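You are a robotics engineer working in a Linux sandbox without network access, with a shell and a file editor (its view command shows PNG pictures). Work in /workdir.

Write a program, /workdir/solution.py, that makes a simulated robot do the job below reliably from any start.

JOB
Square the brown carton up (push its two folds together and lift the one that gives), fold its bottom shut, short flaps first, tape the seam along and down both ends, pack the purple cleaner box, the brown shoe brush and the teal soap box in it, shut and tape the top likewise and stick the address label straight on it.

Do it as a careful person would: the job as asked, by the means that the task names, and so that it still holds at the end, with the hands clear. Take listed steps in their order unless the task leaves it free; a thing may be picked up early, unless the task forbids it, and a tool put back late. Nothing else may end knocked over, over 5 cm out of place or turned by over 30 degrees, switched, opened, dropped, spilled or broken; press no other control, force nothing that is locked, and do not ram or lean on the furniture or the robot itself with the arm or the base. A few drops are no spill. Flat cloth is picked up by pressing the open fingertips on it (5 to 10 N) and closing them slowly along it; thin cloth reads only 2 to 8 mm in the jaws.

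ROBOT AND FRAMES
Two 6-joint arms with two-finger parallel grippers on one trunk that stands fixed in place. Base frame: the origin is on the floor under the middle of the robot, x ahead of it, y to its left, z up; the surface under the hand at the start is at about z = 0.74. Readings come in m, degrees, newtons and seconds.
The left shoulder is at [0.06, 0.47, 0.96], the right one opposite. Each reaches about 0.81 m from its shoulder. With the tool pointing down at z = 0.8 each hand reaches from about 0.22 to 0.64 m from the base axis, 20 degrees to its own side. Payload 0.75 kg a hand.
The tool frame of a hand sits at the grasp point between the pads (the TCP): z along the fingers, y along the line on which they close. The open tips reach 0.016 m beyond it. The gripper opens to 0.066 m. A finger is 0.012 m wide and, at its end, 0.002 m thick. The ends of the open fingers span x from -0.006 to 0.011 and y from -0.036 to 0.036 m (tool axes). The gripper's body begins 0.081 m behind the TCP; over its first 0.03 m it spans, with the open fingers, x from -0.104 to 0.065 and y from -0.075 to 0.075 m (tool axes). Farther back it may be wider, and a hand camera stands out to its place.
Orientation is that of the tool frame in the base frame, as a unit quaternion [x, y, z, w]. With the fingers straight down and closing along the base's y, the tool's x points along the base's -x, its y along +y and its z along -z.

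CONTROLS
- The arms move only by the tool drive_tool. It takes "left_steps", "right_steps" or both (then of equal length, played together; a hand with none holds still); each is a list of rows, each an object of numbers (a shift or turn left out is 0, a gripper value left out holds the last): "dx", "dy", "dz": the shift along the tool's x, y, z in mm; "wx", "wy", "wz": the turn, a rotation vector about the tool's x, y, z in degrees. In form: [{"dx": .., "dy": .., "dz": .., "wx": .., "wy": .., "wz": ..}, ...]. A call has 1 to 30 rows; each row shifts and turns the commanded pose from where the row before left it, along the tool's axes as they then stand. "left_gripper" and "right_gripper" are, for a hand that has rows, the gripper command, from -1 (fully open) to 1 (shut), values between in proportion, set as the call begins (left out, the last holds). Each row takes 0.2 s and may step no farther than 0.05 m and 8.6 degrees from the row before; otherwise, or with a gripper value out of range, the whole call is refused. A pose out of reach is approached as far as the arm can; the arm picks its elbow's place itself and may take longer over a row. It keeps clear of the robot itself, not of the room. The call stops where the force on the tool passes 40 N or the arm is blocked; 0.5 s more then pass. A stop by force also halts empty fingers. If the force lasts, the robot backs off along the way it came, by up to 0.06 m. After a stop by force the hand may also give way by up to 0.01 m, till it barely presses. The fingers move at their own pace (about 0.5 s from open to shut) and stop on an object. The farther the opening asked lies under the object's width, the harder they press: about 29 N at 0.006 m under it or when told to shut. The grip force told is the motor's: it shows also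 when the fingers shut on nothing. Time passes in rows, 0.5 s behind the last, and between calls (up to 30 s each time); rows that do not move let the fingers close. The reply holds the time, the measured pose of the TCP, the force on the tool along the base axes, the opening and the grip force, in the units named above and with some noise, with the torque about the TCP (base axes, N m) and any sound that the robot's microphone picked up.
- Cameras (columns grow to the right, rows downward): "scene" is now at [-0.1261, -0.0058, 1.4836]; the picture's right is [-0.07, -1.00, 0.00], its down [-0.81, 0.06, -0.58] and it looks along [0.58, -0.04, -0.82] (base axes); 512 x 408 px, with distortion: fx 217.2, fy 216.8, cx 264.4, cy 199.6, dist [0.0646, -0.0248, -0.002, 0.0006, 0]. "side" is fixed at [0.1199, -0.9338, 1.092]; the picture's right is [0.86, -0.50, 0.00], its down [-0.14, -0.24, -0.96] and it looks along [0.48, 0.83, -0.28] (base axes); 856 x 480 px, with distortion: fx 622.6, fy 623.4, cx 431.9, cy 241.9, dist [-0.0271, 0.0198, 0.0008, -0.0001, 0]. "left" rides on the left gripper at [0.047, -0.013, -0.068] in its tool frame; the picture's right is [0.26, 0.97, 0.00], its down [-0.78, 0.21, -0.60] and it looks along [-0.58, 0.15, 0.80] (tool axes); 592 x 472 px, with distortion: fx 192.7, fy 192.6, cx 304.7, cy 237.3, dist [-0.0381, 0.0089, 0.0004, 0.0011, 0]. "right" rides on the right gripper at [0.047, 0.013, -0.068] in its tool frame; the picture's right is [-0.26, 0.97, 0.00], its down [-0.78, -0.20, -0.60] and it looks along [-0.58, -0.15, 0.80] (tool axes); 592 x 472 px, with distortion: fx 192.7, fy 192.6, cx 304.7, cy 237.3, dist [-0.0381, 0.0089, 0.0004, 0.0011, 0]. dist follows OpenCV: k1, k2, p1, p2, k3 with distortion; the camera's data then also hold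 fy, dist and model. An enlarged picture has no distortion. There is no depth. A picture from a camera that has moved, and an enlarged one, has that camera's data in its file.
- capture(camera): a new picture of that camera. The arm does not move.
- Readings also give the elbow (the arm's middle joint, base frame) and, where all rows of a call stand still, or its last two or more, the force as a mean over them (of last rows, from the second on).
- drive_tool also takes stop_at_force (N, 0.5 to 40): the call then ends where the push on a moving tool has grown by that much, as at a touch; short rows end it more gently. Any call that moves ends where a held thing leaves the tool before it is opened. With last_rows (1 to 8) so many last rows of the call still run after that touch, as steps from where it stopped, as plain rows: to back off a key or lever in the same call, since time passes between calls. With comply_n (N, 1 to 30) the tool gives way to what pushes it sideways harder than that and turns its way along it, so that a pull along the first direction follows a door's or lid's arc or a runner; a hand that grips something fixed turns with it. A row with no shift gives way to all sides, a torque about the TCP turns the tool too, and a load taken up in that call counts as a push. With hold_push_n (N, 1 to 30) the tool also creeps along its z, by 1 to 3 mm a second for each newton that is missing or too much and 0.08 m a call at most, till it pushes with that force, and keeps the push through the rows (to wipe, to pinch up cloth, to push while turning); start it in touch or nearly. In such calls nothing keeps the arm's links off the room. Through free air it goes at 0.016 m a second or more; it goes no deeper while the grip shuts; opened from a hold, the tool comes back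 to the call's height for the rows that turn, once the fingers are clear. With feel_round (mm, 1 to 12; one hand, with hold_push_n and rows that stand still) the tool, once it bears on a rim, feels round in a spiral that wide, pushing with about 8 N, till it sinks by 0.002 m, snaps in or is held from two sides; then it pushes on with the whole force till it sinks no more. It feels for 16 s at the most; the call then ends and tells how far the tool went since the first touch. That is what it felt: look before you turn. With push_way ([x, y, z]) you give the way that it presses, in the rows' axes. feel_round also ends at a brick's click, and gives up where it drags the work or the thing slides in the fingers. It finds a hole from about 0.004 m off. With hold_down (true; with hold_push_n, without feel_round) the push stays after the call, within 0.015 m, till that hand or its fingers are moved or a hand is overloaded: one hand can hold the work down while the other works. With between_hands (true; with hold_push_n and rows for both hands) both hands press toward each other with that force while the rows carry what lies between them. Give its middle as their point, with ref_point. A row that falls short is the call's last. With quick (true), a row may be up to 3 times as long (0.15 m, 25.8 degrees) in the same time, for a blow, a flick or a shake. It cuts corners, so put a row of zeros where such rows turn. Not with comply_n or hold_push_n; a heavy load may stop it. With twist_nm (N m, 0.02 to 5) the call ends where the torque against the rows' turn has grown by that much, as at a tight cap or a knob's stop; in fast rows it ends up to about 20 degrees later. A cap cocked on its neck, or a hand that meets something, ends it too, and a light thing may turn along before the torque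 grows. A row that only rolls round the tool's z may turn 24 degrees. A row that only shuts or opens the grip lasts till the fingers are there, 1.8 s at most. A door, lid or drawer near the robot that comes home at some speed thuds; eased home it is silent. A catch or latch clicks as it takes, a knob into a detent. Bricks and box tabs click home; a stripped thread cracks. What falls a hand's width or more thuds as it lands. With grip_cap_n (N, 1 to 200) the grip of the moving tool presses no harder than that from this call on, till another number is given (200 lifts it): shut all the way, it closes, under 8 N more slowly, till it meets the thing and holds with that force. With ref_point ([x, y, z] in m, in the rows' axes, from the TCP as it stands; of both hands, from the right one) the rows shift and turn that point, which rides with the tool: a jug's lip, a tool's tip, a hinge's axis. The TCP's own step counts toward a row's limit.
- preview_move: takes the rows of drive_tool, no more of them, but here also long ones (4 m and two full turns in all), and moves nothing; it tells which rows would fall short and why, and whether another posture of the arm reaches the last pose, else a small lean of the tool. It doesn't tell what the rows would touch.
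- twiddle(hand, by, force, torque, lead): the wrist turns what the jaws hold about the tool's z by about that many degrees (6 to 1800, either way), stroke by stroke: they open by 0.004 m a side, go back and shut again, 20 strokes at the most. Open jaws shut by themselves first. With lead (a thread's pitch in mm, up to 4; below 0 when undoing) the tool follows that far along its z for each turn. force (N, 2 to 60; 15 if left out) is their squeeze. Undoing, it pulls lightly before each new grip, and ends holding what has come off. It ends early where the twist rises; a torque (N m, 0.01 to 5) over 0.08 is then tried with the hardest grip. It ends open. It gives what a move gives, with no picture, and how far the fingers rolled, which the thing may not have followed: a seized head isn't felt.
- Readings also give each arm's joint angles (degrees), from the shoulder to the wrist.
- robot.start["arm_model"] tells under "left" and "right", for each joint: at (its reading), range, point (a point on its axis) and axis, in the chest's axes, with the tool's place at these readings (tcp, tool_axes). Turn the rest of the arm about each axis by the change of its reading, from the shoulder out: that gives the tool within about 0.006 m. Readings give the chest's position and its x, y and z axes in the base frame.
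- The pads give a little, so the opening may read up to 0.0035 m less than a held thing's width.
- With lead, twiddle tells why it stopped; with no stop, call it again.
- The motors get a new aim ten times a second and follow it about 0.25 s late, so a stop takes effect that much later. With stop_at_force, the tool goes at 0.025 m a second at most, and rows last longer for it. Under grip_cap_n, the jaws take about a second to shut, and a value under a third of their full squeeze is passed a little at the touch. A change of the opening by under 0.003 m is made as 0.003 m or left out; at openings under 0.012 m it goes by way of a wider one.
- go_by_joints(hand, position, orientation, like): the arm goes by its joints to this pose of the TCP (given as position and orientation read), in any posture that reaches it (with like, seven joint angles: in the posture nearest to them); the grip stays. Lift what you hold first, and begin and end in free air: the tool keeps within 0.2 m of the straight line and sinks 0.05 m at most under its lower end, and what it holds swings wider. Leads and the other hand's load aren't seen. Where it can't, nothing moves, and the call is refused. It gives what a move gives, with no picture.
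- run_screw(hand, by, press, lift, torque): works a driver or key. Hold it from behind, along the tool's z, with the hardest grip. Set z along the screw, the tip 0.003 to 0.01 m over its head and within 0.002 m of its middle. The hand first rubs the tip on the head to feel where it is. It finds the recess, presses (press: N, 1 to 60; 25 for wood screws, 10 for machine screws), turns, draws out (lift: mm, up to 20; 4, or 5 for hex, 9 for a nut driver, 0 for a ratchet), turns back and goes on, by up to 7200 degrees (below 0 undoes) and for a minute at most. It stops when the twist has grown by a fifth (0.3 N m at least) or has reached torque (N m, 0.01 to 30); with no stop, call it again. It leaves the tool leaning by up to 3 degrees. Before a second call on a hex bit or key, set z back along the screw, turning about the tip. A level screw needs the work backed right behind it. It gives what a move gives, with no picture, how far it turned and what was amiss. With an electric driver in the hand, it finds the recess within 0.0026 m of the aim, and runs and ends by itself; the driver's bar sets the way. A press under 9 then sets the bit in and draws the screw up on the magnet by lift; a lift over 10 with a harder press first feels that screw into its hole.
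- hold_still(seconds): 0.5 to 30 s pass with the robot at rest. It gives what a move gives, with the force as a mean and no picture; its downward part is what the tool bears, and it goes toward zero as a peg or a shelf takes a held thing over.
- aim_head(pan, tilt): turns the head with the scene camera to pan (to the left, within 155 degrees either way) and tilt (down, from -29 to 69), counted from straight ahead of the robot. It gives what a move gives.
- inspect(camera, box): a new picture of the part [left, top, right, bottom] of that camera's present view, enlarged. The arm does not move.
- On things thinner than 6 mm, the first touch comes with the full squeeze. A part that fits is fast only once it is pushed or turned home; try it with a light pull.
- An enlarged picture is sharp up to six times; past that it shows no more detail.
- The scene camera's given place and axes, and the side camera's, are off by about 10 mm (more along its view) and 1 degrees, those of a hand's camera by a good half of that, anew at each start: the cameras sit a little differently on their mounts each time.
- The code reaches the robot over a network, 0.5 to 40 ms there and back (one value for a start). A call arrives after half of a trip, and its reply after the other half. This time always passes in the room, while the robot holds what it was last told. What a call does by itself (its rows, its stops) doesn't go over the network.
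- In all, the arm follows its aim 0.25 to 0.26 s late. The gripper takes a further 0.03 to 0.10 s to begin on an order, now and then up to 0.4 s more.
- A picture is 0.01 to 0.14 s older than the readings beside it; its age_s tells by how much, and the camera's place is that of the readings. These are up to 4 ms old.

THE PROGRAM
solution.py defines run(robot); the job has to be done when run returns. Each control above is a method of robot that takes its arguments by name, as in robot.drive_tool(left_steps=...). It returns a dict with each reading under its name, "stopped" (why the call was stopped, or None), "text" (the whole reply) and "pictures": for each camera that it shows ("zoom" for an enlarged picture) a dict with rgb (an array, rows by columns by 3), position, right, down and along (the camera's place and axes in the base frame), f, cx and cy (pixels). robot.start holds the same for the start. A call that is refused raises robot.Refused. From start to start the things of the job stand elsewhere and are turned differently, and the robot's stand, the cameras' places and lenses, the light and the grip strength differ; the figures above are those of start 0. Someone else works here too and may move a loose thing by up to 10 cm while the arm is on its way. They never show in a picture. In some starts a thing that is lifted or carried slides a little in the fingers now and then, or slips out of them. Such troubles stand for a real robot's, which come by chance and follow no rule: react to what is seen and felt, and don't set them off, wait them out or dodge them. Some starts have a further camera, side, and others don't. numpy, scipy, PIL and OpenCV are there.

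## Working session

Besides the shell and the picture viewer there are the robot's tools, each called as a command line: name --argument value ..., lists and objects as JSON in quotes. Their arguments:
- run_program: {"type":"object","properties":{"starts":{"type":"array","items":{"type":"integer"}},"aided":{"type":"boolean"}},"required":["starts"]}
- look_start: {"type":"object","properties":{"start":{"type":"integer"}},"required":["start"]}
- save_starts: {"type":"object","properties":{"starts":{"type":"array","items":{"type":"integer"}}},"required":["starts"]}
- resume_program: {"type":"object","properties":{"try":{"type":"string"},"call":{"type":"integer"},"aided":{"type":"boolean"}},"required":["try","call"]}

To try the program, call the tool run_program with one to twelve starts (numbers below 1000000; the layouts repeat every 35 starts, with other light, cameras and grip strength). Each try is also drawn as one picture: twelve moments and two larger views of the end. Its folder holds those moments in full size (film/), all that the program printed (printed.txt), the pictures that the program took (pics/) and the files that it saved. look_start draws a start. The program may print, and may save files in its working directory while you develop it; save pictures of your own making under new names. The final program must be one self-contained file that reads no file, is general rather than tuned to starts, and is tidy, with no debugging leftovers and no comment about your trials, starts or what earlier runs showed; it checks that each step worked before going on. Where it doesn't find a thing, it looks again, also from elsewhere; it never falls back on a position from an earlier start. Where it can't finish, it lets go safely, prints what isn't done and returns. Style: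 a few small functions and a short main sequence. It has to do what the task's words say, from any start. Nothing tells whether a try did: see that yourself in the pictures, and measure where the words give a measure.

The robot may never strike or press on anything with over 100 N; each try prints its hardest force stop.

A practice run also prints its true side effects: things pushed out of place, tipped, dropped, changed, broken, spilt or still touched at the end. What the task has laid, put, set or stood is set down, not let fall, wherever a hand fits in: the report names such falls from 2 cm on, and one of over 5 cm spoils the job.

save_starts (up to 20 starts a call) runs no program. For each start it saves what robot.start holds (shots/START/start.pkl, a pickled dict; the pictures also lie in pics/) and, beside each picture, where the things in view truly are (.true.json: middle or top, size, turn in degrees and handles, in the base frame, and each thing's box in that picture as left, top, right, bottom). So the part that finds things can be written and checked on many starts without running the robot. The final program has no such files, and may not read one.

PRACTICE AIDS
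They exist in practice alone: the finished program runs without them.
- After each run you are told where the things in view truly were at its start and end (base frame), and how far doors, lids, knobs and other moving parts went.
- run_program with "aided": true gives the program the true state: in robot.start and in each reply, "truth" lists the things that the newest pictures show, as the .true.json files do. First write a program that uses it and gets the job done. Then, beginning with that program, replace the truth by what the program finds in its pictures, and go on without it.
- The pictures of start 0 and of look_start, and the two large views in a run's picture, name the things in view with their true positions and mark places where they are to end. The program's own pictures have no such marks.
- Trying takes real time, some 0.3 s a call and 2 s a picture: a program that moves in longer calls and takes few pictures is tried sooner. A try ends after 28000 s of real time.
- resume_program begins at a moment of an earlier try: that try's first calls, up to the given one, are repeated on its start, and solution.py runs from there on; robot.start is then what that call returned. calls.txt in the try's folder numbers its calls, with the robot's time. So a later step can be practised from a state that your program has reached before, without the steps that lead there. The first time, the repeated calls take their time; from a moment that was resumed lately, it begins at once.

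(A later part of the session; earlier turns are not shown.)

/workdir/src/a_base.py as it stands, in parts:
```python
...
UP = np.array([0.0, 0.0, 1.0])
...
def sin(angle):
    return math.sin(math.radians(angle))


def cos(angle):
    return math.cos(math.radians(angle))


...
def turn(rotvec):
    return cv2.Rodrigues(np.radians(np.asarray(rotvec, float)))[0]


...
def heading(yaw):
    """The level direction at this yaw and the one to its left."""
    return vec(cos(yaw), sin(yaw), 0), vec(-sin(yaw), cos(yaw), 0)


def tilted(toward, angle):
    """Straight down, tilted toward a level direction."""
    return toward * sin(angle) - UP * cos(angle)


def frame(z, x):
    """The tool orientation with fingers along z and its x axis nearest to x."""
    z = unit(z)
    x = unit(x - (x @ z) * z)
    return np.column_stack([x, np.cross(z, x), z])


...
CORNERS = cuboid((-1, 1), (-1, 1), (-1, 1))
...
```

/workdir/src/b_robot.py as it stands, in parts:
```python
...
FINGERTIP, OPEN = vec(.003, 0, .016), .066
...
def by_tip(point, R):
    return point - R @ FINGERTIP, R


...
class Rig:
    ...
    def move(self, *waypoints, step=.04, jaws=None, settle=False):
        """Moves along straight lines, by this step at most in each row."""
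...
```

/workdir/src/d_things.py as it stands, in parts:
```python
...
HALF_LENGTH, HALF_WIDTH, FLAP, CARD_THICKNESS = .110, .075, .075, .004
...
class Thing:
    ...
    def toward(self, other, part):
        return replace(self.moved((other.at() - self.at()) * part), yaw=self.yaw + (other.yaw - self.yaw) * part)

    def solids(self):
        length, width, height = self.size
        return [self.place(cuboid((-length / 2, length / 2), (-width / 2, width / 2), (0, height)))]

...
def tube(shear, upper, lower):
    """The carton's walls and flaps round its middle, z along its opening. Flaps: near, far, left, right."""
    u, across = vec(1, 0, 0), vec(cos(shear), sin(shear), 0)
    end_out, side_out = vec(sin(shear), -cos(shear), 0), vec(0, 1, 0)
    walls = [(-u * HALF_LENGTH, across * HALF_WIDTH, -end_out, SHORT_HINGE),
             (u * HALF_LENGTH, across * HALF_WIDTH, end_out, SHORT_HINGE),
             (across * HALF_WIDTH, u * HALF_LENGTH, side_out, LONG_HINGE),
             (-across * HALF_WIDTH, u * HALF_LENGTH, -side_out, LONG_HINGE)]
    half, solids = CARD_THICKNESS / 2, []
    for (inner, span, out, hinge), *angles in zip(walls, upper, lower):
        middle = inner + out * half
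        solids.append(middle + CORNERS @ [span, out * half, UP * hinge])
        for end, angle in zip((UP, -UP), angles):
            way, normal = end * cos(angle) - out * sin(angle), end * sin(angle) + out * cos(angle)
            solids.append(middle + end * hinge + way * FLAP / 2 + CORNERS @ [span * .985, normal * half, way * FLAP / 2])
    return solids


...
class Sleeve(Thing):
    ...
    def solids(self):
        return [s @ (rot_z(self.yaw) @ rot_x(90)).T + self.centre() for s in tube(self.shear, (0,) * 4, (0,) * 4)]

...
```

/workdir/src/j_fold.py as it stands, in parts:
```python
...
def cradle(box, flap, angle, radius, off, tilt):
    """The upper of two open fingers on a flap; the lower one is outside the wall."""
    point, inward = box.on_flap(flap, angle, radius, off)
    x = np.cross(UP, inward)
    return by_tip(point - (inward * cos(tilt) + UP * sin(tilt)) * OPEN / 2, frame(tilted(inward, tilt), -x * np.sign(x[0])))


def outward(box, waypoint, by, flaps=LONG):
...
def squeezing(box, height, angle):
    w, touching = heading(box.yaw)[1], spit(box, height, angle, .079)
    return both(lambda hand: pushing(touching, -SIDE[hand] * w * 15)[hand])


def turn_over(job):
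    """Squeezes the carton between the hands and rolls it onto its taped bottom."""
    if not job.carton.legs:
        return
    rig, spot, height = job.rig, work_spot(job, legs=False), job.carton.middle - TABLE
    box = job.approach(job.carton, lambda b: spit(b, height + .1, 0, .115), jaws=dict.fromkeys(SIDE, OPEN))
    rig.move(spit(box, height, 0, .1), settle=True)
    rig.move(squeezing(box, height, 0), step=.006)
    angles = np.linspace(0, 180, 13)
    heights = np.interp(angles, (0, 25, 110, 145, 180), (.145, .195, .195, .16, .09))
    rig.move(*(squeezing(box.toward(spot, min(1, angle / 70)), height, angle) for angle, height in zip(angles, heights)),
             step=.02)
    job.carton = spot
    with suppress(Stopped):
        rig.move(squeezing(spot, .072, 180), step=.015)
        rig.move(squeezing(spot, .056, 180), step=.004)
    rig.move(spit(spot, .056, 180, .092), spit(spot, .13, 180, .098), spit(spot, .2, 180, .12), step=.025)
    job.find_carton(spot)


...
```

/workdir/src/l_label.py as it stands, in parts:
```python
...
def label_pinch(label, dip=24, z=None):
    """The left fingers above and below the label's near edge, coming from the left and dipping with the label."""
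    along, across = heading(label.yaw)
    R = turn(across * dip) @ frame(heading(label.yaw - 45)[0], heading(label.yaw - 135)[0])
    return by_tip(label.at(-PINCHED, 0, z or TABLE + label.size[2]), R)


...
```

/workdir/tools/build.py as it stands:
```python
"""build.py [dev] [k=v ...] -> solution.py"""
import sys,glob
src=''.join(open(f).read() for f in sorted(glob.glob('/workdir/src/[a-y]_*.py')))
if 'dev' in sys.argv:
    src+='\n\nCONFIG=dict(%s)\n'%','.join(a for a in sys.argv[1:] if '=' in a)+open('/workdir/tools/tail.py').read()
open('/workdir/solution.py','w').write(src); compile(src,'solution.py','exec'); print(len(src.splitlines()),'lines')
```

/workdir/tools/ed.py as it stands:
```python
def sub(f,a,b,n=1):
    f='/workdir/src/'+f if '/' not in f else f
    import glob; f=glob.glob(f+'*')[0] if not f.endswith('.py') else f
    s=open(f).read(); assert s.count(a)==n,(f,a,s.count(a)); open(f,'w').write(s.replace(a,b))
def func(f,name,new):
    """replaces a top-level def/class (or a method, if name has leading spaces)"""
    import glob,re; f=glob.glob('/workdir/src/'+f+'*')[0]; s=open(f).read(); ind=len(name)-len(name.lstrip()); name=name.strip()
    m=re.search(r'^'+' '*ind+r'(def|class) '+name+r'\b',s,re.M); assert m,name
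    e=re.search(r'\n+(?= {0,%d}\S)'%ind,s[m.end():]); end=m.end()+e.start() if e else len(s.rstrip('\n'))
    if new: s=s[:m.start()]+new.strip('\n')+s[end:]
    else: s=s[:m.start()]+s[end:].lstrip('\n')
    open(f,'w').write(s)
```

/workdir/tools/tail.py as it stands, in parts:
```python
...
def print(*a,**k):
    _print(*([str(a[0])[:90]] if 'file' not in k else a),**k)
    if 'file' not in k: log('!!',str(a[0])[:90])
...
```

```bash
cd /workdir; cat src/f_calibrate.py src/h_goods.py src/i_erect.py
```

```text
# ------------------------------------------------------------------ calibration

SHOWN = [   # fingertip x, y, z and the tool's azimuth, tilt and roll for the left hand; the right one mirrors it
    (.27, .20, .93, -120, 85, -45), (.36, .09, .90, -100, 55, 0), (.28, .09, .91, -100, 30, 75),
    (.24, .15, 1.04, 180, 15, -45), (.39, .21, .90, 140, 30, 150), (.40, .15, .90, 180, 20, -165),
    (.26, .10, 1.03, -150, 20, -150), (.30, .22, .91, -70, 40, -105), (.25, .20, 1.0, -10, 85, 150)]
SPREAD = np.r_[.007, .007, .01, 1, 1, 1, (1, 1, 1, 2.5, 1.5, 3.5) * 2]    # of the camera's and the joints' errors


def shown_pose(hand, x, y, z, azimuth, tilt, roll):
    toward = heading(SIDE[hand] * azimuth)[0]
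    return by_tip(vec(x, SIDE[hand] * y, z), frame(tilted(toward, tilt), -toward) @ rot_z(SIDE[hand] * roll))


def errors_from(sightings):
    """The errors of the head camera and of the joints that best explain where the fingertips were seen."""
    def misses(x):
        errors = x * SPREAD
        offsets, result = {LEFT: errors[6:12], RIGHT: errors[12:]}, []
        for hand, joints, tip, pixel, view in sightings:
            p, R = forward(hand, joints + offsets[hand])
            result.append((view.corrected(errors[:6]).project(p + R @ tip) - pixel) / view.scale(p) / .001)
        return np.concatenate(result)

    x = np.zeros(len(SPREAD))
    for softness in (20, 5, 2, 2):
        weights = np.repeat(1 / np.sqrt(1 + (misses(x).reshape(-1, 2) ** 2).sum(1) / softness ** 2), 2)
        x = least_squares(lambda x: np.r_[misses(x) * weights, x], x, method="lm", max_nfev=80).x
    return x * SPREAD


def calibrate_mount(eyes, hand):
    """Finds how a hand's camera sits, from where it sees the fingertips."""
    view, (p, R) = eyes.from_hand(hand), eyes.rig.pose(hand)
    tips = fingertips(view, (p, R), .015)
    if len(tips) == 2:
        def misses(by):
            return np.concatenate([view.project(p + R @ (tip - by)) - pixel for tip, pixel in tips] + [by / .005])

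        eyes.mount[hand] = shifted(eyes.mount[hand], least_squares(misses, np.zeros(3)).x)


def calibrate(rig, eyes):
    """Shows the open fingertips to the head camera in some postures and corrects the camera and the arms."""
    sightings = []
    for place in SHOWN:
        rig.swing({hand: shown_pose(hand, *place) for hand in SIDE})
        for hand, arm in rig.arms.items():
            view = eyes.look(rig.pose(hand)[0], .12)
            sightings += [(hand, arm.reading(rig.reply), tip, pixel, view)
                          for tip, pixel in fingertips(view, rig.pose(hand), .035)]
    if len(sightings) < 12:
        raise Failed("the fingertips are not to be seen")
    errors = errors_from(sightings)
    eyes.fix = errors[:6]
    for arm, offset in zip(rig.arms.values(), (errors[6:12], errors[12:])):
        arm.joints, arm.offset = arm.joints + offset - arm.offset, offset


# ------------------------------------------------------------------ the goods

PACKING = {     # its place along and across the carton; the hand's lean and shift along it, and its tilt to the side
    CLEANER.name: ((0, -.041), (15, 0), 15),
    BRUSH.name: ((-.048, .017), (0, .016), 0),
    SOAP.name: ((.056, .017), (28, -.012), 0)}
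CARRY, OVER_FLAPS = .15, .19


def holding(good, lean, shift, tilt=0):
    """The left hand across one of the goods."""
    u = heading(good.yaw)[0]
    tips = good.at(shift, 0, TABLE + (good.size[2] - .026 if good.size[2] > .04 else .006 + .008 * sin(lean)))
    return by_tip(tips, turn(-u * tilt) @ frame(tilted(u, lean), -u))


def opening_for(good):
    return min(good.size[1] + .018, OPEN)


def grasp_room(good, hold, obstacles):
    """The clearance of the open hand on its way down to this grasp; below 0 if it can't be had."""
    pose = holding(good, *hold)
    if not reachable(LEFT, pose) or not reachable(LEFT, leaning(LEFT, shifted(pose, UP * CARRY))):
        return -1.0
    return min(hand_clearance(shifted(pose, UP * up), opening_for(good), obstacles) for up in (0, .025, .05))


def best_grasp(job, good, holds):
    """Of these holds, taken from either end, the first with enough room: its room, the thing so turned, the hold."""
    obstacles = job.obstacles(good)
    ends = [replace(good, yaw=wrap(good.yaw + 45 + half) - 45) for half in (0, 180)]
    ends.sort(key=lambda end: abs(end.yaw + 45))
    return max(((min(grasp_room(end, hold, obstacles), .005), end, hold) for hold in holds for end in ends),
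               key=lambda grasp: grasp[0])


def any_grasp(job, good):
    shifts = (0, good.size[0] / 4, -good.size[0] / 4)
    return best_grasp(job, good, [(lean, shift) for shift in shifts for lean in (0, 15, 28)])


def take_good(job, good, choose):
    """Picks a thing up with the grasp that choose(thing) gives; returns the thing as it lay, and the hold."""
    rig = job.rig

    def hover(thing):
        _, end, hold = choose(thing)
        return raised({LEFT: holding(end, *hold)}, .11)

    job.goods[good.name] = job.approach(good, hover, jaws={LEFT: opening_for(good)})
    clearance, good, hold = choose(job.goods[good.name])
    if clearance < -.004:
        raise Failed(f"there is no room for the hand round the {good.name}")
    grasp = {LEFT: holding(good, *hold)}
    rig.swing(raised(grasp, .045), settle=True)
    rig.move(grasp, step=.015, settle=True)
    rig.take([LEFT], good.size[1] * .55, good.size[1] + .006)
    job.put_back = lambda: carry_to(job, good, grasp, OVER_FLAPS + .015)
    rig.move(raised(grasp, .04), raised(grasp, CARRY), step=.03)
    return good, hold


def set_down(job, good, place, slack=.018):
    rig = job.rig
    rig.move(raised(place, .035), step=.025, settle=True)
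    with suppress(Stopped):
        rig.move(place, step=.006)
    if not rig.holds() or np.linalg.norm(rig.pose(LEFT)[0] - place[LEFT][0]) > .022:
        raise Failed(f"the {good.name} did not get to its place")
    job.put_back = None
    rig.grip({LEFT: min(rig.width(LEFT) + slack, OPEN)})
    rig.move(backed(place, .05), raised(backed(place, .09), .09), step=.03)


def carry_to(job, good, place, height):
    job.rig.move(at_least({LEFT: job.rig.pose(LEFT)}, place[LEFT][0][2] + height))
    job.rig.swing(raised(place, height))
    set_down(job, good, place)


def parking_spot(job, good, hold):
    """A free place to the left of the work, from which the thing can be taken for packing."""
    obstacles = job.obstacles(good)
    left_hand = Thing(*squaring_spot(job).at(-.21)[:2], 0, (.13, .21, 0))
    places = itertools.product(np.arange(job.edge + .05, .58, .02), np.arange(.26, .76, .01), (0, -90, 90))
    places = sorted(places, key=lambda p: math.hypot(p[0] - .4, p[1] - .25) + abs(p[2] + 45) / 3000)
    for margin, (x, y, yaw) in itertools.product((.013, .007, .001), places):
        spot = replace(good, x=x, y=y, yaw=yaw)
        points = spot.points()
        if (np.all(points.min(0)[:2] > (job.edge + .025, .24)) and left_hand.distance(points) > 0
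                and spot.distance(obstacles) > .03
                and min(grasp_room(spot, how, obstacles) for how in (hold, PACKING[good.name][1])) > margin):
            return spot
    raise Failed(f"there is no free place for the {good.name}")


def draw_out(job, good):
    """Draws a thing that the jaws can't get round away from the label feeder, with a fingertip on its top."""
    rig, away = job.rig, -heading(job.label.yaw)[0]

    def on_top(thing):
        return {LEFT: leaning(LEFT, by_tip(thing.at(z=TABLE + thing.size[2]), frame(tilted(-away, 13), away)))}

    good = job.approach(good, lambda thing: raised(backed(on_top(thing), .09), away * .02), jaws={LEFT: 0})
    rig.move(backed(on_top(good), .02), step=.02, settle=True)
    pressed = raised(on_top(good), rig.touch(on_top(good))[LEFT])
    drawn = raised(pressed, away * (.035 + good.size[0] / 2))
    rig.move(pushing(pressed, -7 * UP), pushing(drawn, -7 * UP), step=.01)
    rig.move(raised(drawn, .12))
    job.goods[good.name] = job.eyes.find(good.moved(away * .05))


def park(job, name):
    good = job.goods[name] = job.eyes.find(job.goods[name])
    if any_grasp(job, good)[0] < .002:
        draw_out(job, good)
    good, hold = take_good(job, job.goods[name], lambda thing: any_grasp(job, thing))
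    spot = parking_spot(job, good, hold)
    carry_to(job, good, raised({LEFT: holding(spot, *hold)}, .001), CARRY)
    job.goods[name] = spot


def clear_table(job):
    """Moves the goods out of the way of the carton, the most accessible first."""
    waiting = list(job.goods)
    while waiting:
        name = max(waiting, key=lambda name: any_grasp(job, job.goods[name])[0])
        attempt(job, park, name)
        waiting.remove(name)


def in_carton(box, good):
    x, y, _ = box.at(*PACKING[good.name][0])
    return replace(good, x=x, y=y, yaw=box.yaw)


def packing_pose(box, good):
    _, hold, tilt = PACKING[good.name]
    return shifted(holding(in_carton(box, good), *hold, tilt), UP * (.01 + .02 * sin(tilt)))


def shows_inside(job, good):
    """Whether the left hand's camera, from over the carton, sees this thing's colour on the carton's floor."""
    box = job.carton
    view, floor = job.eyes.from_hand(LEFT), Thing(box.x, box.y, box.yaw, (2 * HALF_LENGTH, 2 * HALF_WIDTH, .04))
    coloured = cv2.morphologyEx(np.isin(view.kind, good.colours).astype(np.uint8), cv2.MORPH_OPEN, disc(2))
    return (coloured * view.outline(floor.solids())).sum() > .3 * view.outline(in_carton(box, good).solids()).sum()


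def pack(job, name):
    rig, good, hold = job.rig, job.goods[name], PACKING[name][1]

    def over(box):
        return raised({LEFT: packing_pose(box, good)}, OVER_FLAPS)

    if job.lifted == name:                  # it may have slipped out over the carton
        job.approach(job.carton, over, jaws={LEFT: OPEN})
    if job.lifted != name or not shows_inside(job, good):
        if best_grasp(job, good, [hold])[0] < -.002:
            park(job, name)
        good, _ = take_good(job, job.goods[name], lambda thing: best_grasp(job, thing, [hold]))
        job.lifted = name
        rig.move(raised({LEFT: rig.goal(LEFT)}, OVER_FLAPS + .015 - CARRY))
        job.carton = job.approach(job.find_carton(), over)
        set_down(job, good, {LEFT: leaning(LEFT, packing_pose(job.carton, good), .598)}, slack=.009)
        job.find_carton()
        if not shows_inside(job, good):
            raise Failed(f"the {name} is not in the carton")
    del job.goods[name]


# ------------------------------------------------------------------ squaring the carton and standing it up

def both(pose_of):
    return {hand: pose_of(hand) for hand in SIDE}


def pressing_flat(sleeve, hands):
    """Fingertips on the flat carton: the right ones on its middle, or those of each hand near a fold."""
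    places = {LEFT: (-.08, 210), RIGHT: (.17, 270)} if LEFT in hands else {RIGHT: (.085, 270)}
    return {hand: leaning(hand, by_tip(sleeve.at(along, 0, TABLE + .013), frame(-UP, heading(sleeve.yaw + roll)[0])))
            for hand, (along, roll) in places.items()}


def slide_flat(job):
    """Slides the flat carton to where both folds are free; it takes both hands to turn it."""
    rig, spot = job.rig, squaring_spot(job)
    for _ in range(5):
        if job.find_carton().is_at(spot, .012, 7):
            return
        upright = all(-pressing_flat(s, SIDE)[LEFT][1][2, 2] > cos(19) for s in (job.carton, spot))
        jaws = {LEFT: 0, RIGHT: OPEN} if upright and abs(job.carton.yaw - spot.yaw) > 5 else {RIGHT: OPEN}
        sleeve = job.approach(job.carton, lambda s: raised(pressing_flat(s, jaws), .1), jaws=jaws)
        clear_of_feeder = replace(sleeve.toward(spot, .3), x=spot.x + (sleeve.x - spot.x) * .3)
        rig.move(raised(pressing_flat(sleeve, jaws), .025))
        lift = rig.touch(pressing_flat(sleeve, jaws))
        rig.move(*(pushing({hand: shifted(pose, UP * lift[hand]) for hand, pose in pressing_flat(s, jaws).items()},
                           -10 * UP) for s in (sleeve, clear_of_feeder, spot)), step=.015)
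        rig.move(raised(pressing_flat(spot, jaws), .14))
        job.carton = spot
    if not job.find_carton().is_at(spot, .025, 10):
        raise Failed("the flat carton does not slide to its place")


def at_fold(sleeve, hand, tilt, along, height):
    """The shut left fingers, or the lower of the open right ones, pointing at a fold of the lying carton."""
    u, v = heading(sleeve.yaw)
    R = frame(tilted(SIDE[hand] * u, tilt), -v)
    return by_tip(sleeve.at(along, 0, TABLE + height) + R[:, 1] * (OPEN / 2 if hand == RIGHT else 0), R)


def shearing(sleeve, shear, lift, slack=0.0):
    """The left hand as a stop at one fold, and the right one on the arc of the fold that gives."""
    tilt, along, height = (np.interp(shear, (18, 40, 60, 90, 100, 108, 124), values) for values in (
        (40, 40, 45, 62, 62, 62, 62), (-.104, -.109, -.114, -.114, -.12, -.17, -.28),
        (.0025, .0025, .004, .03, .03, .07, .14)))
    radius, press = np.interp(shear, (15, 60), (.15, .146)) + slack, np.interp(shear, (15, 40, 70), (.01, .006, .002))
    return {LEFT: at_fold(sleeve, LEFT, tilt, along, height + lift[LEFT]),
            RIGHT: at_fold(sleeve, RIGHT, 35, HALF_LENGTH + radius * cos(shear) - press,
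                           .004 + radius * sin(shear) + lift[RIGHT])}


def beside_folds(sleeve, height):
    return {LEFT: at_fold(sleeve, LEFT, 40, -.128, height), RIGHT: at_fold(sleeve, RIGHT, 35, .278, height)}


def square_up(job):
    """Pushes the folds together, lifts the right one, and bends the carton past square, as it springs back."""
    rig = job.rig
    if job.find_carton(replace(job.carton, shear=job.carton.shear + 1)).shear < 12:
        job.carton = replace(job.carton, shear=2)
        slide_flat(job)
    sleeve = job.approach(job.carton, lambda s: beside_folds(s, .1), jaws={LEFT: 0, RIGHT: OPEN})
    rig.move(beside_folds(sleeve, .025))
    lift, first = rig.touch(beside_folds(sleeve, 0)), min(sleeve.shear, 80)
    rig.move(beside_folds(sleeve, .012 + .15 * sin(first - 2)) | {LEFT: beside_folds(sleeve, .01)[LEFT]}, step=.02)
    sleeve = sleeve.moved(-heading(sleeve.yaw)[0] * .02)        # it is pushed up against the left hand
    rig.move(shearing(sleeve, first, lift, .04), step=.015, settle=True)
    rig.move(*(shearing(sleeve, first + more, lift) for more in (0, 5, 10, 16, 23)), step=.007)
    if rig.lag(LEFT) + rig.lag(RIGHT) > .026:
        raise Failed("the folds do not give")
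    job.carton = replace(sleeve, shear=60)
    rig.move(*(shearing(sleeve, shear, lift) for shear in range(36, 141, 8) if shear > first + 23), step=.018)
    rig.wait(12)
    rig.move(*({RIGHT: shearing(sleeve, shear, lift, slack)[RIGHT]} for shear, slack in (
        (128, .014), (115, .024), (100, .03), (85, .04), (65, .09))), step=.025)
    if not 80 < job.find_carton(replace(sleeve, shear=90)).shear < 104:
        raise Failed("the carton is not square")


def pinching(pivot, yaw, upright, dip, back=0.0):
    """Both hands on the short bottom flaps of the carton, turned up so far about the far edge of its front wall."""
    u, v, up = (rot_z(yaw) @ rot_x(-upright)).T
    middle, way = pivot - v * (HALF_TUBE + .095 + back) + up * (.079 + back), v * cos(dip) - up * sin(dip)
    return both(lambda hand: by_tip(middle - SIDE[hand] * u * .112, frame(way + SIDE[hand] * u * .2, -up)))


def far_edge(sleeve):
    return sleeve.at(HALF_WIDTH * cos(sleeve.shear), HALF_TUBE)


def standing(sleeve, spot, dip, part):
    """The hands part of the way to standing the carton at this spot; it rocks upright from there."""
    pivot = far_edge(sleeve) * (1 - part) + spot.at(0, -.079) * part + UP * .025
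    return pinching(pivot, sleeve.toward(spot, part).yaw, 79 * part, dip)


def best_dip(sleeve, spot):
    """How steeply the hands are to point down: enough to keep off the robot's platform, and within their reach."""
    def margin(dip):
        poses = [*pinching(far_edge(sleeve), sleeve.yaw, 0, dip).items(), *standing(sleeve, spot, dip, 1).items()]
        return min(.012, *(min(off_body(pose), spare_reach(hand, pose)) for hand, pose in poses))

    return max(range(24, 66, 2), key=margin)


def stand_up(job):
    """Stands the carton on its top flaps."""
    rig, spot = job.rig, Box(job.edge + .105, 0, -90)
    if isinstance(job.carton, Box):
        return

    def before_flaps(sleeve, back):
        return pinching(far_edge(sleeve), sleeve.yaw, 0, best_dip(sleeve, spot), back)

    rig.move(at_least(rig.poses(), 1.0))
    sleeve = job.approach(job.carton, lambda s: raised(before_flaps(s, .035), .12), jaws=dict.fromkeys(SIDE, .04))
    rig.move(before_flaps(sleeve, .035), settle=True)
    rig.move(before_flaps(sleeve, 0), step=.012, settle=True)
    rig.take(SIDE, .001, .014)
    dip = best_dip(sleeve, spot)
    path = [standing(sleeve, spot, dip, part) for part in np.linspace(0, 1, 7)]
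    job.put_back = lambda: rig.move(path[0], raised(path[0], -.02), step=.02)
    rig.move(*path, step=.025, settle=True)
    job.put_back, job.carton = None, spot
    with suppress(Stopped):
        rig.move(raised(path[-1], -.022), step=.005)
    rig.grip(dict.fromkeys(SIDE, .04))
    rig.move(raised(standing(sleeve, spot, min(dip, 36), 1), .045), step=.02)
    job.find_carton()
```

```bash
cd /workdir/tools; cat > lint.py <<'E'
import ast,glob,re
src=''.join(open(f).read() for f in sorted(glob.glob('/workdir/src/*.py')))
for f in sorted(glob.glob('/workdir/src/*.py')):
    for i,l in enumerate(open(f),1):
        if len(l.rstrip('\n'))>120: print('long',f[13:],i,len(l)-1)
t=ast.parse(src); import builtins
loads={n.id for n in ast.walk(t) if isinstance(n,ast.Name) and isinstance(n.ctx,ast.Load)}|{n.attr for n in ast.walk(t) if isinstance(n,ast.Attribute) and isinstance(n.ctx,ast.Load)}
stores={n.id for n in ast.walk(t) if isinstance(n,ast.Name) and isinstance(n.ctx,ast.Store)}|{n.name for n in ast.walk(t) if isinstance(n,(ast.FunctionDef,ast.ClassDef,ast.ExceptHandler))}|{a.arg for a in ast.walk(t) if isinstance(a,ast.arg)}|{(a.asname or a.name) for n in ast.walk(t) if isinstance(n,(ast.Import,ast.ImportFrom)) for a in n.names}
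attrs={n.attr for n in ast.walk(t) if isinstance(n,ast.Attribute) and isinstance(n.ctx,ast.Store)}
print('unused',sorted(s for s in (stores|attrs)-loads if s and not s.startswith('_')))
print('undefined',sorted({n.id for n in ast.walk(t) if isinstance(n,ast.Name)}-stores-set(dir(builtins))))
for fn in ast.walk(t):
    if isinstance(fn,ast.FunctionDef):
        L={n.id for n in ast.walk(fn) if isinstance(n,ast.Name) and isinstance(n.ctx,ast.Load)}
        S={n.id for n in ast.walk(fn) if isinstance(n,ast.Name) and isinstance(n.ctx,ast.Store)}|{a.arg for a in fn.args.args}
        if S-L-{'_','self'}: print('local',fn.name,S-L-{'_','self'})
E
python lint.py
```

```text
long d_things.py 72 121
long j_fold.py 12 124
long j_fold.py 132 121
unused ['run']
undefined []
local label_pinch {'along'}
```

```bash
cd /workdir/tools; python - <<'E'
from ed import *
sub('d_','''            solids.append(middle + end * hinge + way * FLAP / 2 + CORNERS @ [span * .985, normal * half, way * FLAP / 2])
''','''            flap = CORNERS @ [span * .985, normal * half, way * FLAP / 2]
            solids.append(middle + end * hinge + way * FLAP / 2 + flap)
''')
sub('j_','''    x = np.cross(UP, inward)
    return by_tip(point - (inward * cos(tilt) + UP * sin(tilt)) * OPEN / 2, frame(tilted(inward, tilt), -x * np.sign(x[0])))
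''','''    x = np.cross(UP, inward)
    R = frame(tilted(inward, tilt), -x * np.sign(x[0]))
    return by_tip(point - (inward * cos(tilt) + UP * sin(tilt)) * OPEN / 2, R)
''')
sub('j_','''    rig.move(*(squeezing(box.toward(spot, min(1, angle / 70)), height, angle) for angle, height in zip(angles, heights)),
             step=.02)
''','''    rig.move(*(squeezing(box.toward(spot, min(1, angle / 70)), height, angle)
               for angle, height in zip(angles, heights)), step=.02)
''')
sub('l_','    along, across = heading(label.yaw)\n    R = turn(across * dip)','    across = heading(label.yaw)[1]\n    R = turn(across * dip)')
E
python lint.py; python build.py dev tries=6; cp -r ../src ../src_bak_100
```

```text
unused ['run']
undefined []
2211 lines
```

run_program --starts '[2064,2044,2060,2059,2046,2049,2052,2040,2039,2058,2033,2036]'

```text
start 2064: the program ran to its end; ended at 906 s after 665 calls; force stops 0; side effects: none; picture: runs/100_start2064/film.png
truly, at the start (base frame, m): brown carton middle [0.395, -0.144, 0.742], turned -84.0 degrees; purple cleaner box middle [0.298, 0.086, 0.761], turned -78.0 degrees; brown carton inside top [0.356, -0.149, 0.818], turned -84.0 degrees; brown shoe brush middle [0.404, 0.103, 0.756], turned -91.0 degrees; teal soap box middle [0.474, 0.051, 0.754], turned -91.0 degrees; address label middle [0.563, -0.019, 0.815], turned -88.0 degrees; brown carton front bottom flap middle [0.312, -0.154, 0.742], turned to 0.0 degrees (shut 90.0, open 0.0); brown carton left wall middle [0.391, -0.11, 0.748], turned to 2.0 degrees (shut 90.0, open 0.0); brown carton left bottom flap middle [0.312, -0.118, 0.748], turned to 0.0 degrees (shut 90.0, open 0.0); brown carton back wall middle [0.412,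 -0.293, 0.751], turned to 178.0 degrees (shut 90.0, open 0.0); brown carton back bottom flap middle [0.328, -0.303, 0.751], turned to 0.0 degrees (shut 90.0, open 0.0); brown carton front top flap middle [0.478, -0.135, 0.742], turned to 0.0 degrees (shut 90.0, open 0.0); brown carton left top flap middle [0.47, -0.101, 0.748], turned to 0.0 degrees (shut 90.0, open 0.0); brown carton right bottom flap middle [0.336, -0.337, 0.744], turned to -0.0 degrees (shut 90.0, open 0.0); brown carton back top flap middle [0.495, -0.284, 0.751], turned to 0.0 degrees (shut 90.0, open 0.0); label feeder middle [0.601, -0.018, 0.777], turned -88.0 degrees
truly, at the end (base frame, m): brown carton middle [0.366, -0.178, 0.787], turned 153.0 degrees; purple cleaner box middle [0.385, -0.154, 0.768], turned -26.0 degrees; brown carton inside top [0.401, -0.11, 0.748], turned 153.0 degrees; brown shoe brush middle [0.369, -0.073, 0.764], turned -27.0 degrees; teal soap box middle [0.458, -0.119, 0.761], turned 155.0 degrees; address label middle [0.385, -0.146, 0.835], turned -116.0 degrees; brown carton front top flap middle [0.384, -0.144, 0.833], turned to 89.8 degrees (shut 90.0, open 0.0); folded teal t-shirt middle [0.428, 0.413, 0.771], turned -89.0 degrees; folded teal t-shirt middle [0.431, 0.417, 0.75], turned -91.0 degrees; brown carton left top flap middle [0.465, -0.144, 0.829], turned to 89.8 degrees (shut 90.0, open 0.0); brown carton right top flap middle [0.335, -0.075, 0.829], turned to 89.8 degrees (shut 90.0, open 0.0); red tape gun middle [0.435, -0.523, 0.769], turned 19.0 degrees; brown carton back top flap middle [0.417, -0.074, 0.833], turned to 90.1 degrees (shut 90.0, open 0.0); brown carton front bottom flap middle [0.384, -0.144, 0.742], turned to 90.0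 degrees (shut 90.0, open 0.0); brown carton left wall middle [0.5, -0.161, 0.787], turned to 88.8 degrees (shut 90.0, open 0.0); brown carton right wall middle [0.301, -0.058, 0.787], turned to 88.8 degrees (shut 90.0, open 0.0)
truly, parts that move: brown carton front bottom flap turns from 90 (shut) to 0 (open) degrees: 0 at the start, -0.9 to 90.6 on the way, 90 at the end; brown carton left wall turns from 90 (shut) to 0 (open) degrees: 2 at the start, 2 to 135 on the way, 88.8 at the end; brown carton left bottom flap turns from 90 (shut) to 0 (open) degrees: 0 at the start, -9.1 to 159.3 on the way, 89.7 at the end; brown carton back wall turns from 90 (shut) to 0 (open) degrees: 178 at the start, 45 to 178 on the way, 91.2 at the end; brown carton back bottom flap turns from 90 (shut) to 0 (open) degrees: 0 at the start, -0.6 to 90.7 on the way, 90 at the end; brown carton front top flap turns from 90 (shut) to 0 (open) degrees: 0 at the start, -84.5 to 90.3 on the way, 89.8 at the end; brown carton left top flap turns from 90 (shut) to 0 (open) degrees: 0 at the start, 0 to 115.2 on the way, 89.8 at the end; brown carton right bottom flap turns from 90 (shut) to 0 (open) degrees: -0 at the start, -7.5 to 158.7 on the way, 89.7 at the end

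start 2044: the program ran to its end; ended at 950 s after 708 calls; force stops 0; side effects: none; picture: runs/100_start2044/film.png
truly, at the start (base frame, m): brown carton middle [0.43, -0.288, 0.742], turned -112.0 degrees; purple cleaner box middle [0.308, -0.053, 0.761], turned -78.0 degrees; brown carton inside top [0.393, -0.273, 0.818], turned -112.0 degrees; brown shoe brush middle [0.383, -0.035, 0.756], turned -90.0 degrees; teal soap box middle [0.466, 0.02, 0.754], turned 163.0 degrees; address label middle [0.581, -0.005, 0.815], turned -99.0 degrees; brown carton left wall middle [0.443, -0.255, 0.748], turned to 2.0 degrees (shut 90.0, open 0.0); brown carton back wall middle [0.374, -0.427, 0.751], turned to 178.0 degrees (shut 90.0, open 0.0); label feeder middle [0.618, -0.011, 0.777], turned -99.0 degrees; brown carton left bottom flap middle [0.369, -0.225, 0.748], turned to 0.0 degrees (shut 90.0, open 0.0); brown carton left top flap middle [0.517, -0.285, 0.748], turned to 0.0 degrees (shut 90.0, open 0.0); brown carton front top flap middle [0.507, -0.319, 0.742], turned to 0.0 degrees (shut 90.0, open 0.0); brown carton front bottom flap middle [0.352, -0.256, 0.742], turned to 0.0 degrees (shut 90.0, open 0.0); brown carton back top flap middle [0.451, -0.458, 0.751], turned to 0.0 degrees (shut 90.0, open 0.0); brown carton back bottom flap middle [0.296, -0.395, 0.751], turned to 0.0 degrees (shut 90.0, open 0.0); folded teal t-shirt middle [0.428, 0.313, 0.771], turned -89.0 degrees
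truly, at the end (base frame, m): brown carton middle [0.407, -0.179, 0.787], turned 162.0 degrees; purple cleaner box middle [0.417, -0.147, 0.768], turned -19.0 degrees; brown carton inside top [0.431, -0.106, 0.748], turned 162.0 degrees; brown shoe brush middle [0.385, -0.072, 0.764], turned -19.0 degrees; teal soap box middle [0.482, -0.106, 0.761], turned 161.0 degrees; address label middle [0.422, -0.142, 0.836], turned -108.0 degrees; folded teal t-shirt middle [0.428, 0.313, 0.771], turned -89.0 degrees; folded teal t-shirt middle [0.431, 0.317, 0.75], turned -91.0 degrees; brown carton front top flap middle [0.419, -0.142, 0.833], turned to 89.7 degrees (shut 90.0, open 0.0); brown carton right top flap middle [0.36, -0.082, 0.829], turned to 89.7 degrees (shut 90.0, open 0.0); brown carton left top flap middle [0.5, -0.128, 0.829], turned to 89.7 degrees (shut 90.0, open 0.0); brown carton right wall middle [0.324, -0.071, 0.787], turned to 89.2 degrees (shut 90.0, open 0.0); brown carton back top flap middle [0.441, -0.068, 0.833], turned to 89.9 degrees (shut 90.0, open 0.0); brown carton front bottom flap middle [0.419, -0.142, 0.742], turned to 90.0 degrees (shut 90.0, open 0.0); brown carton right bottom flap middle [0.36, -0.082, 0.745], turned to 89.7 degrees (shut 90.0, open 0.0); red tape gun middle [0.484, -0.587, 0.769], turned 23.0 degrees
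truly, parts that move: brown carton left wall turns from 90 (shut) to 0 (open) degrees: 2 at the start, 2 to 135 on the way, 89.2 at the end; brown carton back wall turns from 90 (shut) to 0 (open) degrees: 178 at the start, 45 to 178 on the way, 90.8 at the end; brown carton left bottom flap turns from 90 (shut) to 0 (open) degrees: 0 at the start, -3.2 to 159 on the way, 89.7 at the end; brown carton left top flap turns from 90 (shut) to 0 (open) degrees: 0 at the start, 0 to 110.4 on the way, 89.7 at the end; brown carton front top flap turns from 90 (shut) to 0 (open) degrees: 0 at the start, -81.7 to 90.3 on the way, 89.7 at the end; brown carton front bottom flap turns from 90 (shut) to 0 (open) degrees: 0 at the start, -1.3 to 90.7 on the way, 90 at the end; brown carton back top flap turns from 90 (shut) to 0 (open) degrees: 0 at the start, -83 to 90.3 on the way, 89.9 at the end; brown carton back bottom flap turns from 90 (shut) to 0 (open) degrees: 0 at the start, -0.2 to 90.9 on the way, 90 at the end

start 2060: the program ran to its end; ended at 976 s after 712 calls; force stops 0; side effects: none; picture: runs/100_start2060/film.png
truly, at the start (base frame, m): brown carton middle [0.438, -0.195, 0.742], turned -90.0 degrees; purple cleaner box middle [0.308, 0.035, 0.761], turned -88.0 degrees; brown carton inside top [0.398, -0.195, 0.818], turned -90.0 degrees; brown shoe brush middle [0.381, 0.03, 0.756], turned -93.0 degrees; teal soap box middle [0.453, 0.02, 0.754], turned -95.0 degrees; address label middle [0.536, 0.03, 0.815], turned -90.0 degrees; brown carton front bottom flap middle [0.354, -0.195, 0.742], turned to 0.0 degrees (shut 90.0, open 0.0); brown carton left bottom flap middle [0.358, -0.16, 0.748], turned to 0.0 degrees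 (shut 90.0, open 0.0); brown carton left wall middle [0.438, -0.16, 0.748], turned to 2.0 degrees (shut 90.0, open 0.0); brown carton back bottom flap middle [0.354, -0.345, 0.751], turned to 0.0 degrees (shut 90.0, open 0.0); brown carton back wall middle [0.438, -0.345, 0.751], turned to 178.0 degrees (shut 90.0, open 0.0); label feeder middle [0.574, 0.03, 0.777], turned -90.0 degrees; brown carton left top flap middle [0.518, -0.16, 0.748], turned to 0.0 degrees (shut 90.0, open 0.0); brown carton front top flap middle [0.522, -0.195, 0.742], turned to 0.0 degrees (shut 90.0, open 0.0); brown carton right bottom flap middle [0.358, -0.38, 0.744], turned to -0.0 degrees (shut 90.0, open 0.0); brown carton right wall middle [0.438, -0.38, 0.744], turned to 2.0 degrees (shut 90.0, open 0.0)
truly, at the end (base frame, m): brown carton middle [0.418, -0.185, 0.787], turned 163.0 degrees; purple cleaner box middle [0.44, -0.159, 0.768], turned -16.0 degrees; brown carton inside top [0.441, -0.112, 0.748], turned 163.0 degrees; brown shoe brush middle [0.404, -0.08, 0.764], turned -17.0 degrees; teal soap box middle [0.503, -0.112, 0.761], turned -15.0 degrees; address label middle [0.433, -0.144, 0.835], turned -105.0 degrees; folded teal t-shirt middle [0.428, 0.363, 0.771], turned -89.0 degrees; brown carton front top flap middle [0.43, -0.148, 0.833], turned to 89.8 degrees (shut 90.0, open 0.0); folded teal t-shirt middle [0.431, 0.367, 0.75], turned -91.0 degrees; brown carton right top flap middle [0.37, -0.089, 0.829], turned to 89.9 degrees (shut 90.0, open 0.0); brown carton left top flap middle [0.51, -0.133, 0.829], turned to 89.8 degrees (shut 90.0, open 0.0); brown carton right wall middle [0.333, -0.078, 0.787], turned to 89.0 degrees (shut 90.0, open 0.0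); brown carton back top flap middle [0.45, -0.074, 0.833], turned to 90.2 degrees (shut 90.0, open 0.0); brown carton front bottom flap middle [0.43, -0.148, 0.742], turned to 90.0 degrees (shut 90.0, open 0.0); red tape gun middle [0.445, -0.583, 0.769], turned 8.0 degrees; brown carton right bottom flap middle [0.37, -0.089, 0.745], turned to 89.7 degrees (shut 90.0, open 0.0)
truly, parts that move: brown carton front bottom flap turns from 90 (shut) to 0 (open) degrees: 0 at the start, -0.7 to 90.6 on the way, 90 at the end; brown carton left bottom flap turns from 90 (shut) to 0 (open) degrees: 0 at the start, -8.7 to 159.1 on the way, 89.7 at the end; brown carton left wall turns from 90 (shut) to 0 (open) degrees: 2 at the start, 2 to 135 on the way, 89 at the end; brown carton back bottom flap turns from 90 (shut) to 0 (open) degrees: 0 at the start, -1 to 90.8 on the way, 90 at the end; brown carton back wall turns from 90 (shut) to 0 (open) degrees: 178 at the start, 45 to 178 on the way, 91 at the end; brown carton left top flap turns from 90 (shut) to 0 (open) degrees: 0 at the start, 0 to 117.6 on the way, 89.8 at the end; brown carton front top flap turns from 90 (shut) to 0 (open) degrees: 0 at the start, -91.5 to 90.3 on the way, 89.8 at the end; brown carton right bottom flap turns from 90 (shut) to 0 (open) degrees: -0 at the start, -6.6 to 158.8 on the way, 89.7 at the end
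park: stopped in row 6 (left hand): the held thing left the tool; the commanded pose is no
park: stopped in row 7 (left hand): the held thing left the tool; the commanded pose is no

start 2059: the program ran to its end; ended at 1357 s after 1086 calls; force stops 1, the hardest at 40 N; side effects: pk label is still touched; picture: runs/100_start2059/film.png
truly, at the start (base frame, m): purple cleaner box middle [0.362, -0.054, 0.761], turned -115.0 degrees; brown carton inside top [0.474, -0.161, 0.818], turned -94.0 degrees; brown shoe brush middle [0.6, 0.13, 0.756], turned 1.0 degrees; teal soap box middle [0.448, 0.076, 0.754], turned -83.0 degrees; address label middle [0.567, 0.031, 0.815], turned -89.0 degrees; brown carton back bottom flap middle [0.419, -0.307, 0.751], turned to 0.0 degrees (shut 90.0, open 0.0); brown carton back wall middle [0.502, -0.313, 0.751], turned to 178.0 degrees (shut 90.0, open 0.0); brown carton right bottom flap middle [0.42, -0.342, 0.744], turned to -0.0 degrees (shut 90.0, open 0.0); brown carton right wall middle [0.5, -0.348, 0.744], turned to 2.0 degrees (shut 90.0, open 0.0); brown carton front bottom flap middle [0.429, -0.158, 0.742], turned to 0.0 degrees (shut 90.0, open 0.0); brown carton back top flap middle [0.586, -0.319, 0.751], turned to 0.0 degrees (shut 90.0, open 0.0); brown carton left bottom flap middle [0.436, -0.123, 0.748], turned to 0.0 degrees (shut 90.0, open 0.0); brown carton left wall middle [0.516, -0.129, 0.748], turned to 2.0 degrees (shut 90.0, open 0.0); red tape gun middle [0.484, -0.498, 0.769], turned 14.0 degrees; brown carton front top flap middle [0.597, -0.17, 0.742], turned to 0.0 degrees (shut 90.0, open 0.0); label feeder middle [0.605, 0.032, 0.777], turned -89.0 degrees
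truly, at the end (base frame, m): brown carton middle [0.409, -0.155, 0.787], turned 158.0 degrees; address label middle [0.134, -0.038, 0.14], turned 172.0 degrees; folded teal t-shirt middle [0.478, 0.363, 0.771], turned -89.0 degrees; brown carton front top flap middle [0.424, -0.12, 0.833], turned to 89.8 degrees (shut 90.0, open 0.0); red tape gun middle [0.457, -0.533, 0.767], turned 112.0 degrees; folded teal t-shirt middle [0.481, 0.367, 0.75], turned -91.0 degrees; brown carton right top flap middle [0.37, -0.056, 0.829], turned to 89.7 degrees (shut 90.0, open 0.0); brown carton left top flap middle [0.506, -0.113, 0.829], turned to 89.7 degrees (shut 90.0, open 0.0); brown carton right wall middle [0.335, -0.041, 0.787], turned to 89.3 degrees (shut 90.0, open 0.0); brown carton back top flap middle [0.452, -0.048, 0.833], turned to 90.0 degrees (shut 90.0, open 0.0); brown carton back wall middle [0.467, -0.013, 0.788], turned to 90.7 degrees (shut 90.0, open 0.0); brown carton left wall middle [0.541, -0.127, 0.787], turned to 89.3 degrees (shut 90.0, open 0.0); brown carton right bottom flap middle [0.37, -0.055, 0.746], turned to 89.7 degrees (shut 90.0, open 0.0)
truly, parts that move: brown carton back bottom flap turns from 90 (shut) to 0 (open) degrees: 0 at the start, -1.5 to 90.5 on the way, 89.9 at the end; brown carton back wall turns from 90 (shut) to 0 (open) degrees: 178 at the start, 45 to 178 on the way, 90.7 at the end; brown carton right bottom flap turns from 90 (shut) to 0 (open) degrees: -0 at the start, -11 to 158.5 on the way, 89.7 at the end; brown carton right wall turns from 90 (shut) to 0 (open) degrees: 2 at the start, 2 to 135 on the way, 89.3 at the end; brown carton front bottom flap turns from 90 (shut) to 0 (open) degrees: 0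 at the start, -2.1 to 90.5 on the way, 89.9 at the end; brown carton back top flap turns from 90 (shut) to 0 (open) degrees: 0 at the start, -82.1 to 90.3 on the way, 90 at the end; brown carton left bottom flap turns from 90 (shut) to 0 (open) degrees: 0 at the start, -8.5 to 158.1 on the way, 89.7 at the end; brown carton left wall turns from 90 (shut) to 0 (open) degrees: 2 at the start, 2 to 135 on the way, 89.3 at the end
square_up: stopped in row 8 (right hand): the force on the tool passed its limit at 40 N (
seal_bottom: tape is missing on the near end
seal_bottom: tape is missing on the near end
pack: there is no room for the hand round the cleaner box
pack: the soap box did not get to its place
seal_top: stopped in row 22 (right hand): the held thing left the tool; the commanded pose
seal_top: the tape gun is not to be seen
seal_top: the tape gun is not to be seen
seal_top: the tape gun is not to be seen
seal_top: the tape gun is not to be seen
seal_top: the tape gun is not to be seen
Not done: shut and tape the top; take the label; stick it on; press it down

start 2046: the program ran to its end; ended at 1155 s after 950 calls; force stops 1, the hardest at 40 N; side effects: none; picture: runs/100_start2046/film.png
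truly, at the start (base frame, m): brown carton middle [0.438, -0.195, 0.742], turned -90.0 degrees; purple cleaner box middle [0.305, 0.001, 0.761], turned 100.0 degrees; brown carton inside top [0.398, -0.195, 0.818], turned -90.0 degrees; brown shoe brush middle [0.417, 0.127, 0.756], turned 122.0 degrees; teal soap box middle [0.398, 0.007, 0.754], turned 82.0 degrees; address label middle [0.536, 0.03, 0.815], turned -90.0 degrees; brown carton back bottom flap middle [0.354, -0.345, 0.751], turned to 0.0 degrees (shut 90.0, open 0.0); brown carton back wall middle [0.438, -0.345, 0.751], turned to 178.0 degrees (shut 90.0, open 0.0); brown carton front bottom flap middle [0.354, -0.195, 0.742], turned to 0.0 degrees (shut 90.0, open 0.0); brown carton left bottom flap middle [0.358, -0.16, 0.748], turned to 0.0 degrees (shut 90.0, open 0.0); brown carton left wall middle [0.438, -0.16, 0.748], turned to 2.0 degrees (shut 90.0, open 0.0); brown carton back top flap middle [0.522, -0.345, 0.751], turned to 0.0 degrees (shut 90.0, open 0.0); label feeder middle [0.574, 0.03, 0.777], turned -90.0 degrees; brown carton front top flap middle [0.522, -0.195, 0.742], turned to 0.0 degrees (shut 90.0, open 0.0); brown carton left top flap middle [0.518, -0.16, 0.748], turned to 0.0 degrees (shut 90.0, open 0.0); folded teal t-shirt middle [0.428, 0.363, 0.771], turned -89.0 degrees
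truly, at the end (base frame, m): brown carton middle [0.367, -0.123, 0.861], turned -14.0 degrees; purple cleaner box middle [0.4, 0.54, 0.761], turned -180.0 degrees; brown carton inside top [0.385, -0.049, 0.901], turned -14.0 degrees; brown shoe brush middle [0.557, 0.543, 0.756], turned -180.0 degrees; teal soap box middle [0.278, 0.6, 0.754], turned 90.0 degrees; address label middle [0.537, 0.034, 0.815], turned -91.0 degrees; folded teal t-shirt middle [0.428, 0.363, 0.771], turned -89.0 degrees; brown carton front bottom flap middle [0.376, -0.086, 0.908], turned to 89.0 degrees (shut 90.0, open 0.0); brown carton back wall middle [0.405, 0.025, 0.861], turned to 90.4 degrees (shut 90.0, open 0.0); folded teal t-shirt middle [0.431, 0.367, 0.75], turned -91.0 degrees; brown carton back bottom flap middle [0.396, -0.012, 0.907], turned to 90.6 degrees (shut 90.0, open 0.0); brown carton left bottom flap middle [0.314, -0.031, 0.9], turned to 95.4 degrees (shut 90.0, open 0.0); brown carton left wall middle [0.277, -0.021, 0.861], turned to 89.6 degrees (shut 90.0, open 0.0); brown carton front top flap middle [0.366, -0.124, 0.778], turned to -0.9 degrees (shut 90.0, open 0.0); brown carton right bottom flap middle [0.457, -0.067, 0.9], turned to 95.5 degrees (shut 90.0, open 0.0); red tape gun middle [0.437, -0.571, 0.769], turned 10.0 degrees
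truly, parts that move: brown carton back bottom flap turns from 90 (shut) to 0 (open) degrees: 0 at the start, -1.5 to 90.6 on the way, 90.6 at the end; brown carton back wall turns from 90 (shut) to 0 (open) degrees: 178 at the start, 45 to 178 on the way, 90.4 at the end; brown carton front bottom flap turns from 90 (shut) to 0 (open) degrees: 0 at the start, -1.5 to 90.7 on the way, 89 at the end; brown carton left bottom flap turns from 90 (shut) to 0 (open) degrees: 0 at the start, -7.2 to 158.8 on the way, 95.4 at the end; brown carton left wall turns from 90 (shut) to 0 (open) degrees: 2 at the start, 2 to 135 on the way, 89.6 at the end; brown carton back top flap turns from 90 (shut) to 0 (open) degrees: 0 at the start, -0.7 to 8.8 on the way, 1.5 at the end; brown carton front top flap turns from 90 (shut) to 0 (open) degrees: 0 at the start, -3.5 to 1.9 on the way, -0.9 at the end; brown carton left top flap turns from 90 (shut) to 0 (open) degrees: 0 at the start, 0 to 0 on the way, -0 at the end
square_up: stopped in row 1 (right hand): the force on the tool passed its limit at 40 N (
seal_bottom: tape is missing on the near end
seal_bottom: tape is missing on the near end
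seal_bottom: tape is missing on the near end
seal_bottom: the right arm does not reach
seal_bottom: the right arm does not reach
seal_bottom: the right arm does not reach
Not done: shut and tape the bottom; turn it over; open the top; pack the cleaner box; pack

start 2049: the program ran to its end; ended at 1400 s after 1054 calls; force stops 0; side effects: none; picture: runs/100_start2049/film.png
truly, at the start (base frame, m): purple cleaner box middle [0.38, 0.034, 0.761], turned 180.0 degrees; brown carton inside top [0.398, -0.195, 0.818], turned -90.0 degrees; brown shoe brush middle [0.417, -0.042, 0.756], turned 171.0 degrees; teal soap box middle [0.437, 0.128, 0.754], turned -14.0 degrees; address label middle [0.536, 0.03, 0.815], turned -90.0 degrees; brown carton back wall middle [0.438, -0.345, 0.751], turned to 178.0 degrees (shut 90.0, open 0.0); brown carton back bottom flap middle [0.354, -0.345, 0.751], turned to 0.0 degrees (shut 90.0, open 0.0); brown carton right wall middle [0.438, -0.38, 0.744], turned to 2.0 degrees (shut 90.0, open 0.0); brown carton right bottom flap middle [0.358, -0.38, 0.744], turned to -0.0 degrees (shut 90.0, open 0.0); brown carton back top flap middle [0.522, -0.345, 0.751], turned to 0.0 degrees (shut 90.0, open 0.0); brown carton right top flap middle [0.518, -0.38, 0.744], turned to -0.0 degrees (shut 90.0, open 0.0); brown carton front bottom flap middle [0.354, -0.195, 0.742], turned to 0.0 degrees (shut 90.0, open 0.0); brown carton left wall middle [0.438, -0.16, 0.748], turned to 2.0 degrees (shut 90.0, open 0.0); brown carton left bottom flap middle [0.358, -0.16, 0.748], turned to 0.0 degrees (shut 90.0, open 0.0); brown carton front top flap middle [0.522, -0.195, 0.742], turned to 0.0 degrees (shut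 90.0, open 0.0); brown carton left top flap middle [0.518, -0.16, 0.748], turned to 0.0 degrees (shut 90.0, open 0.0)
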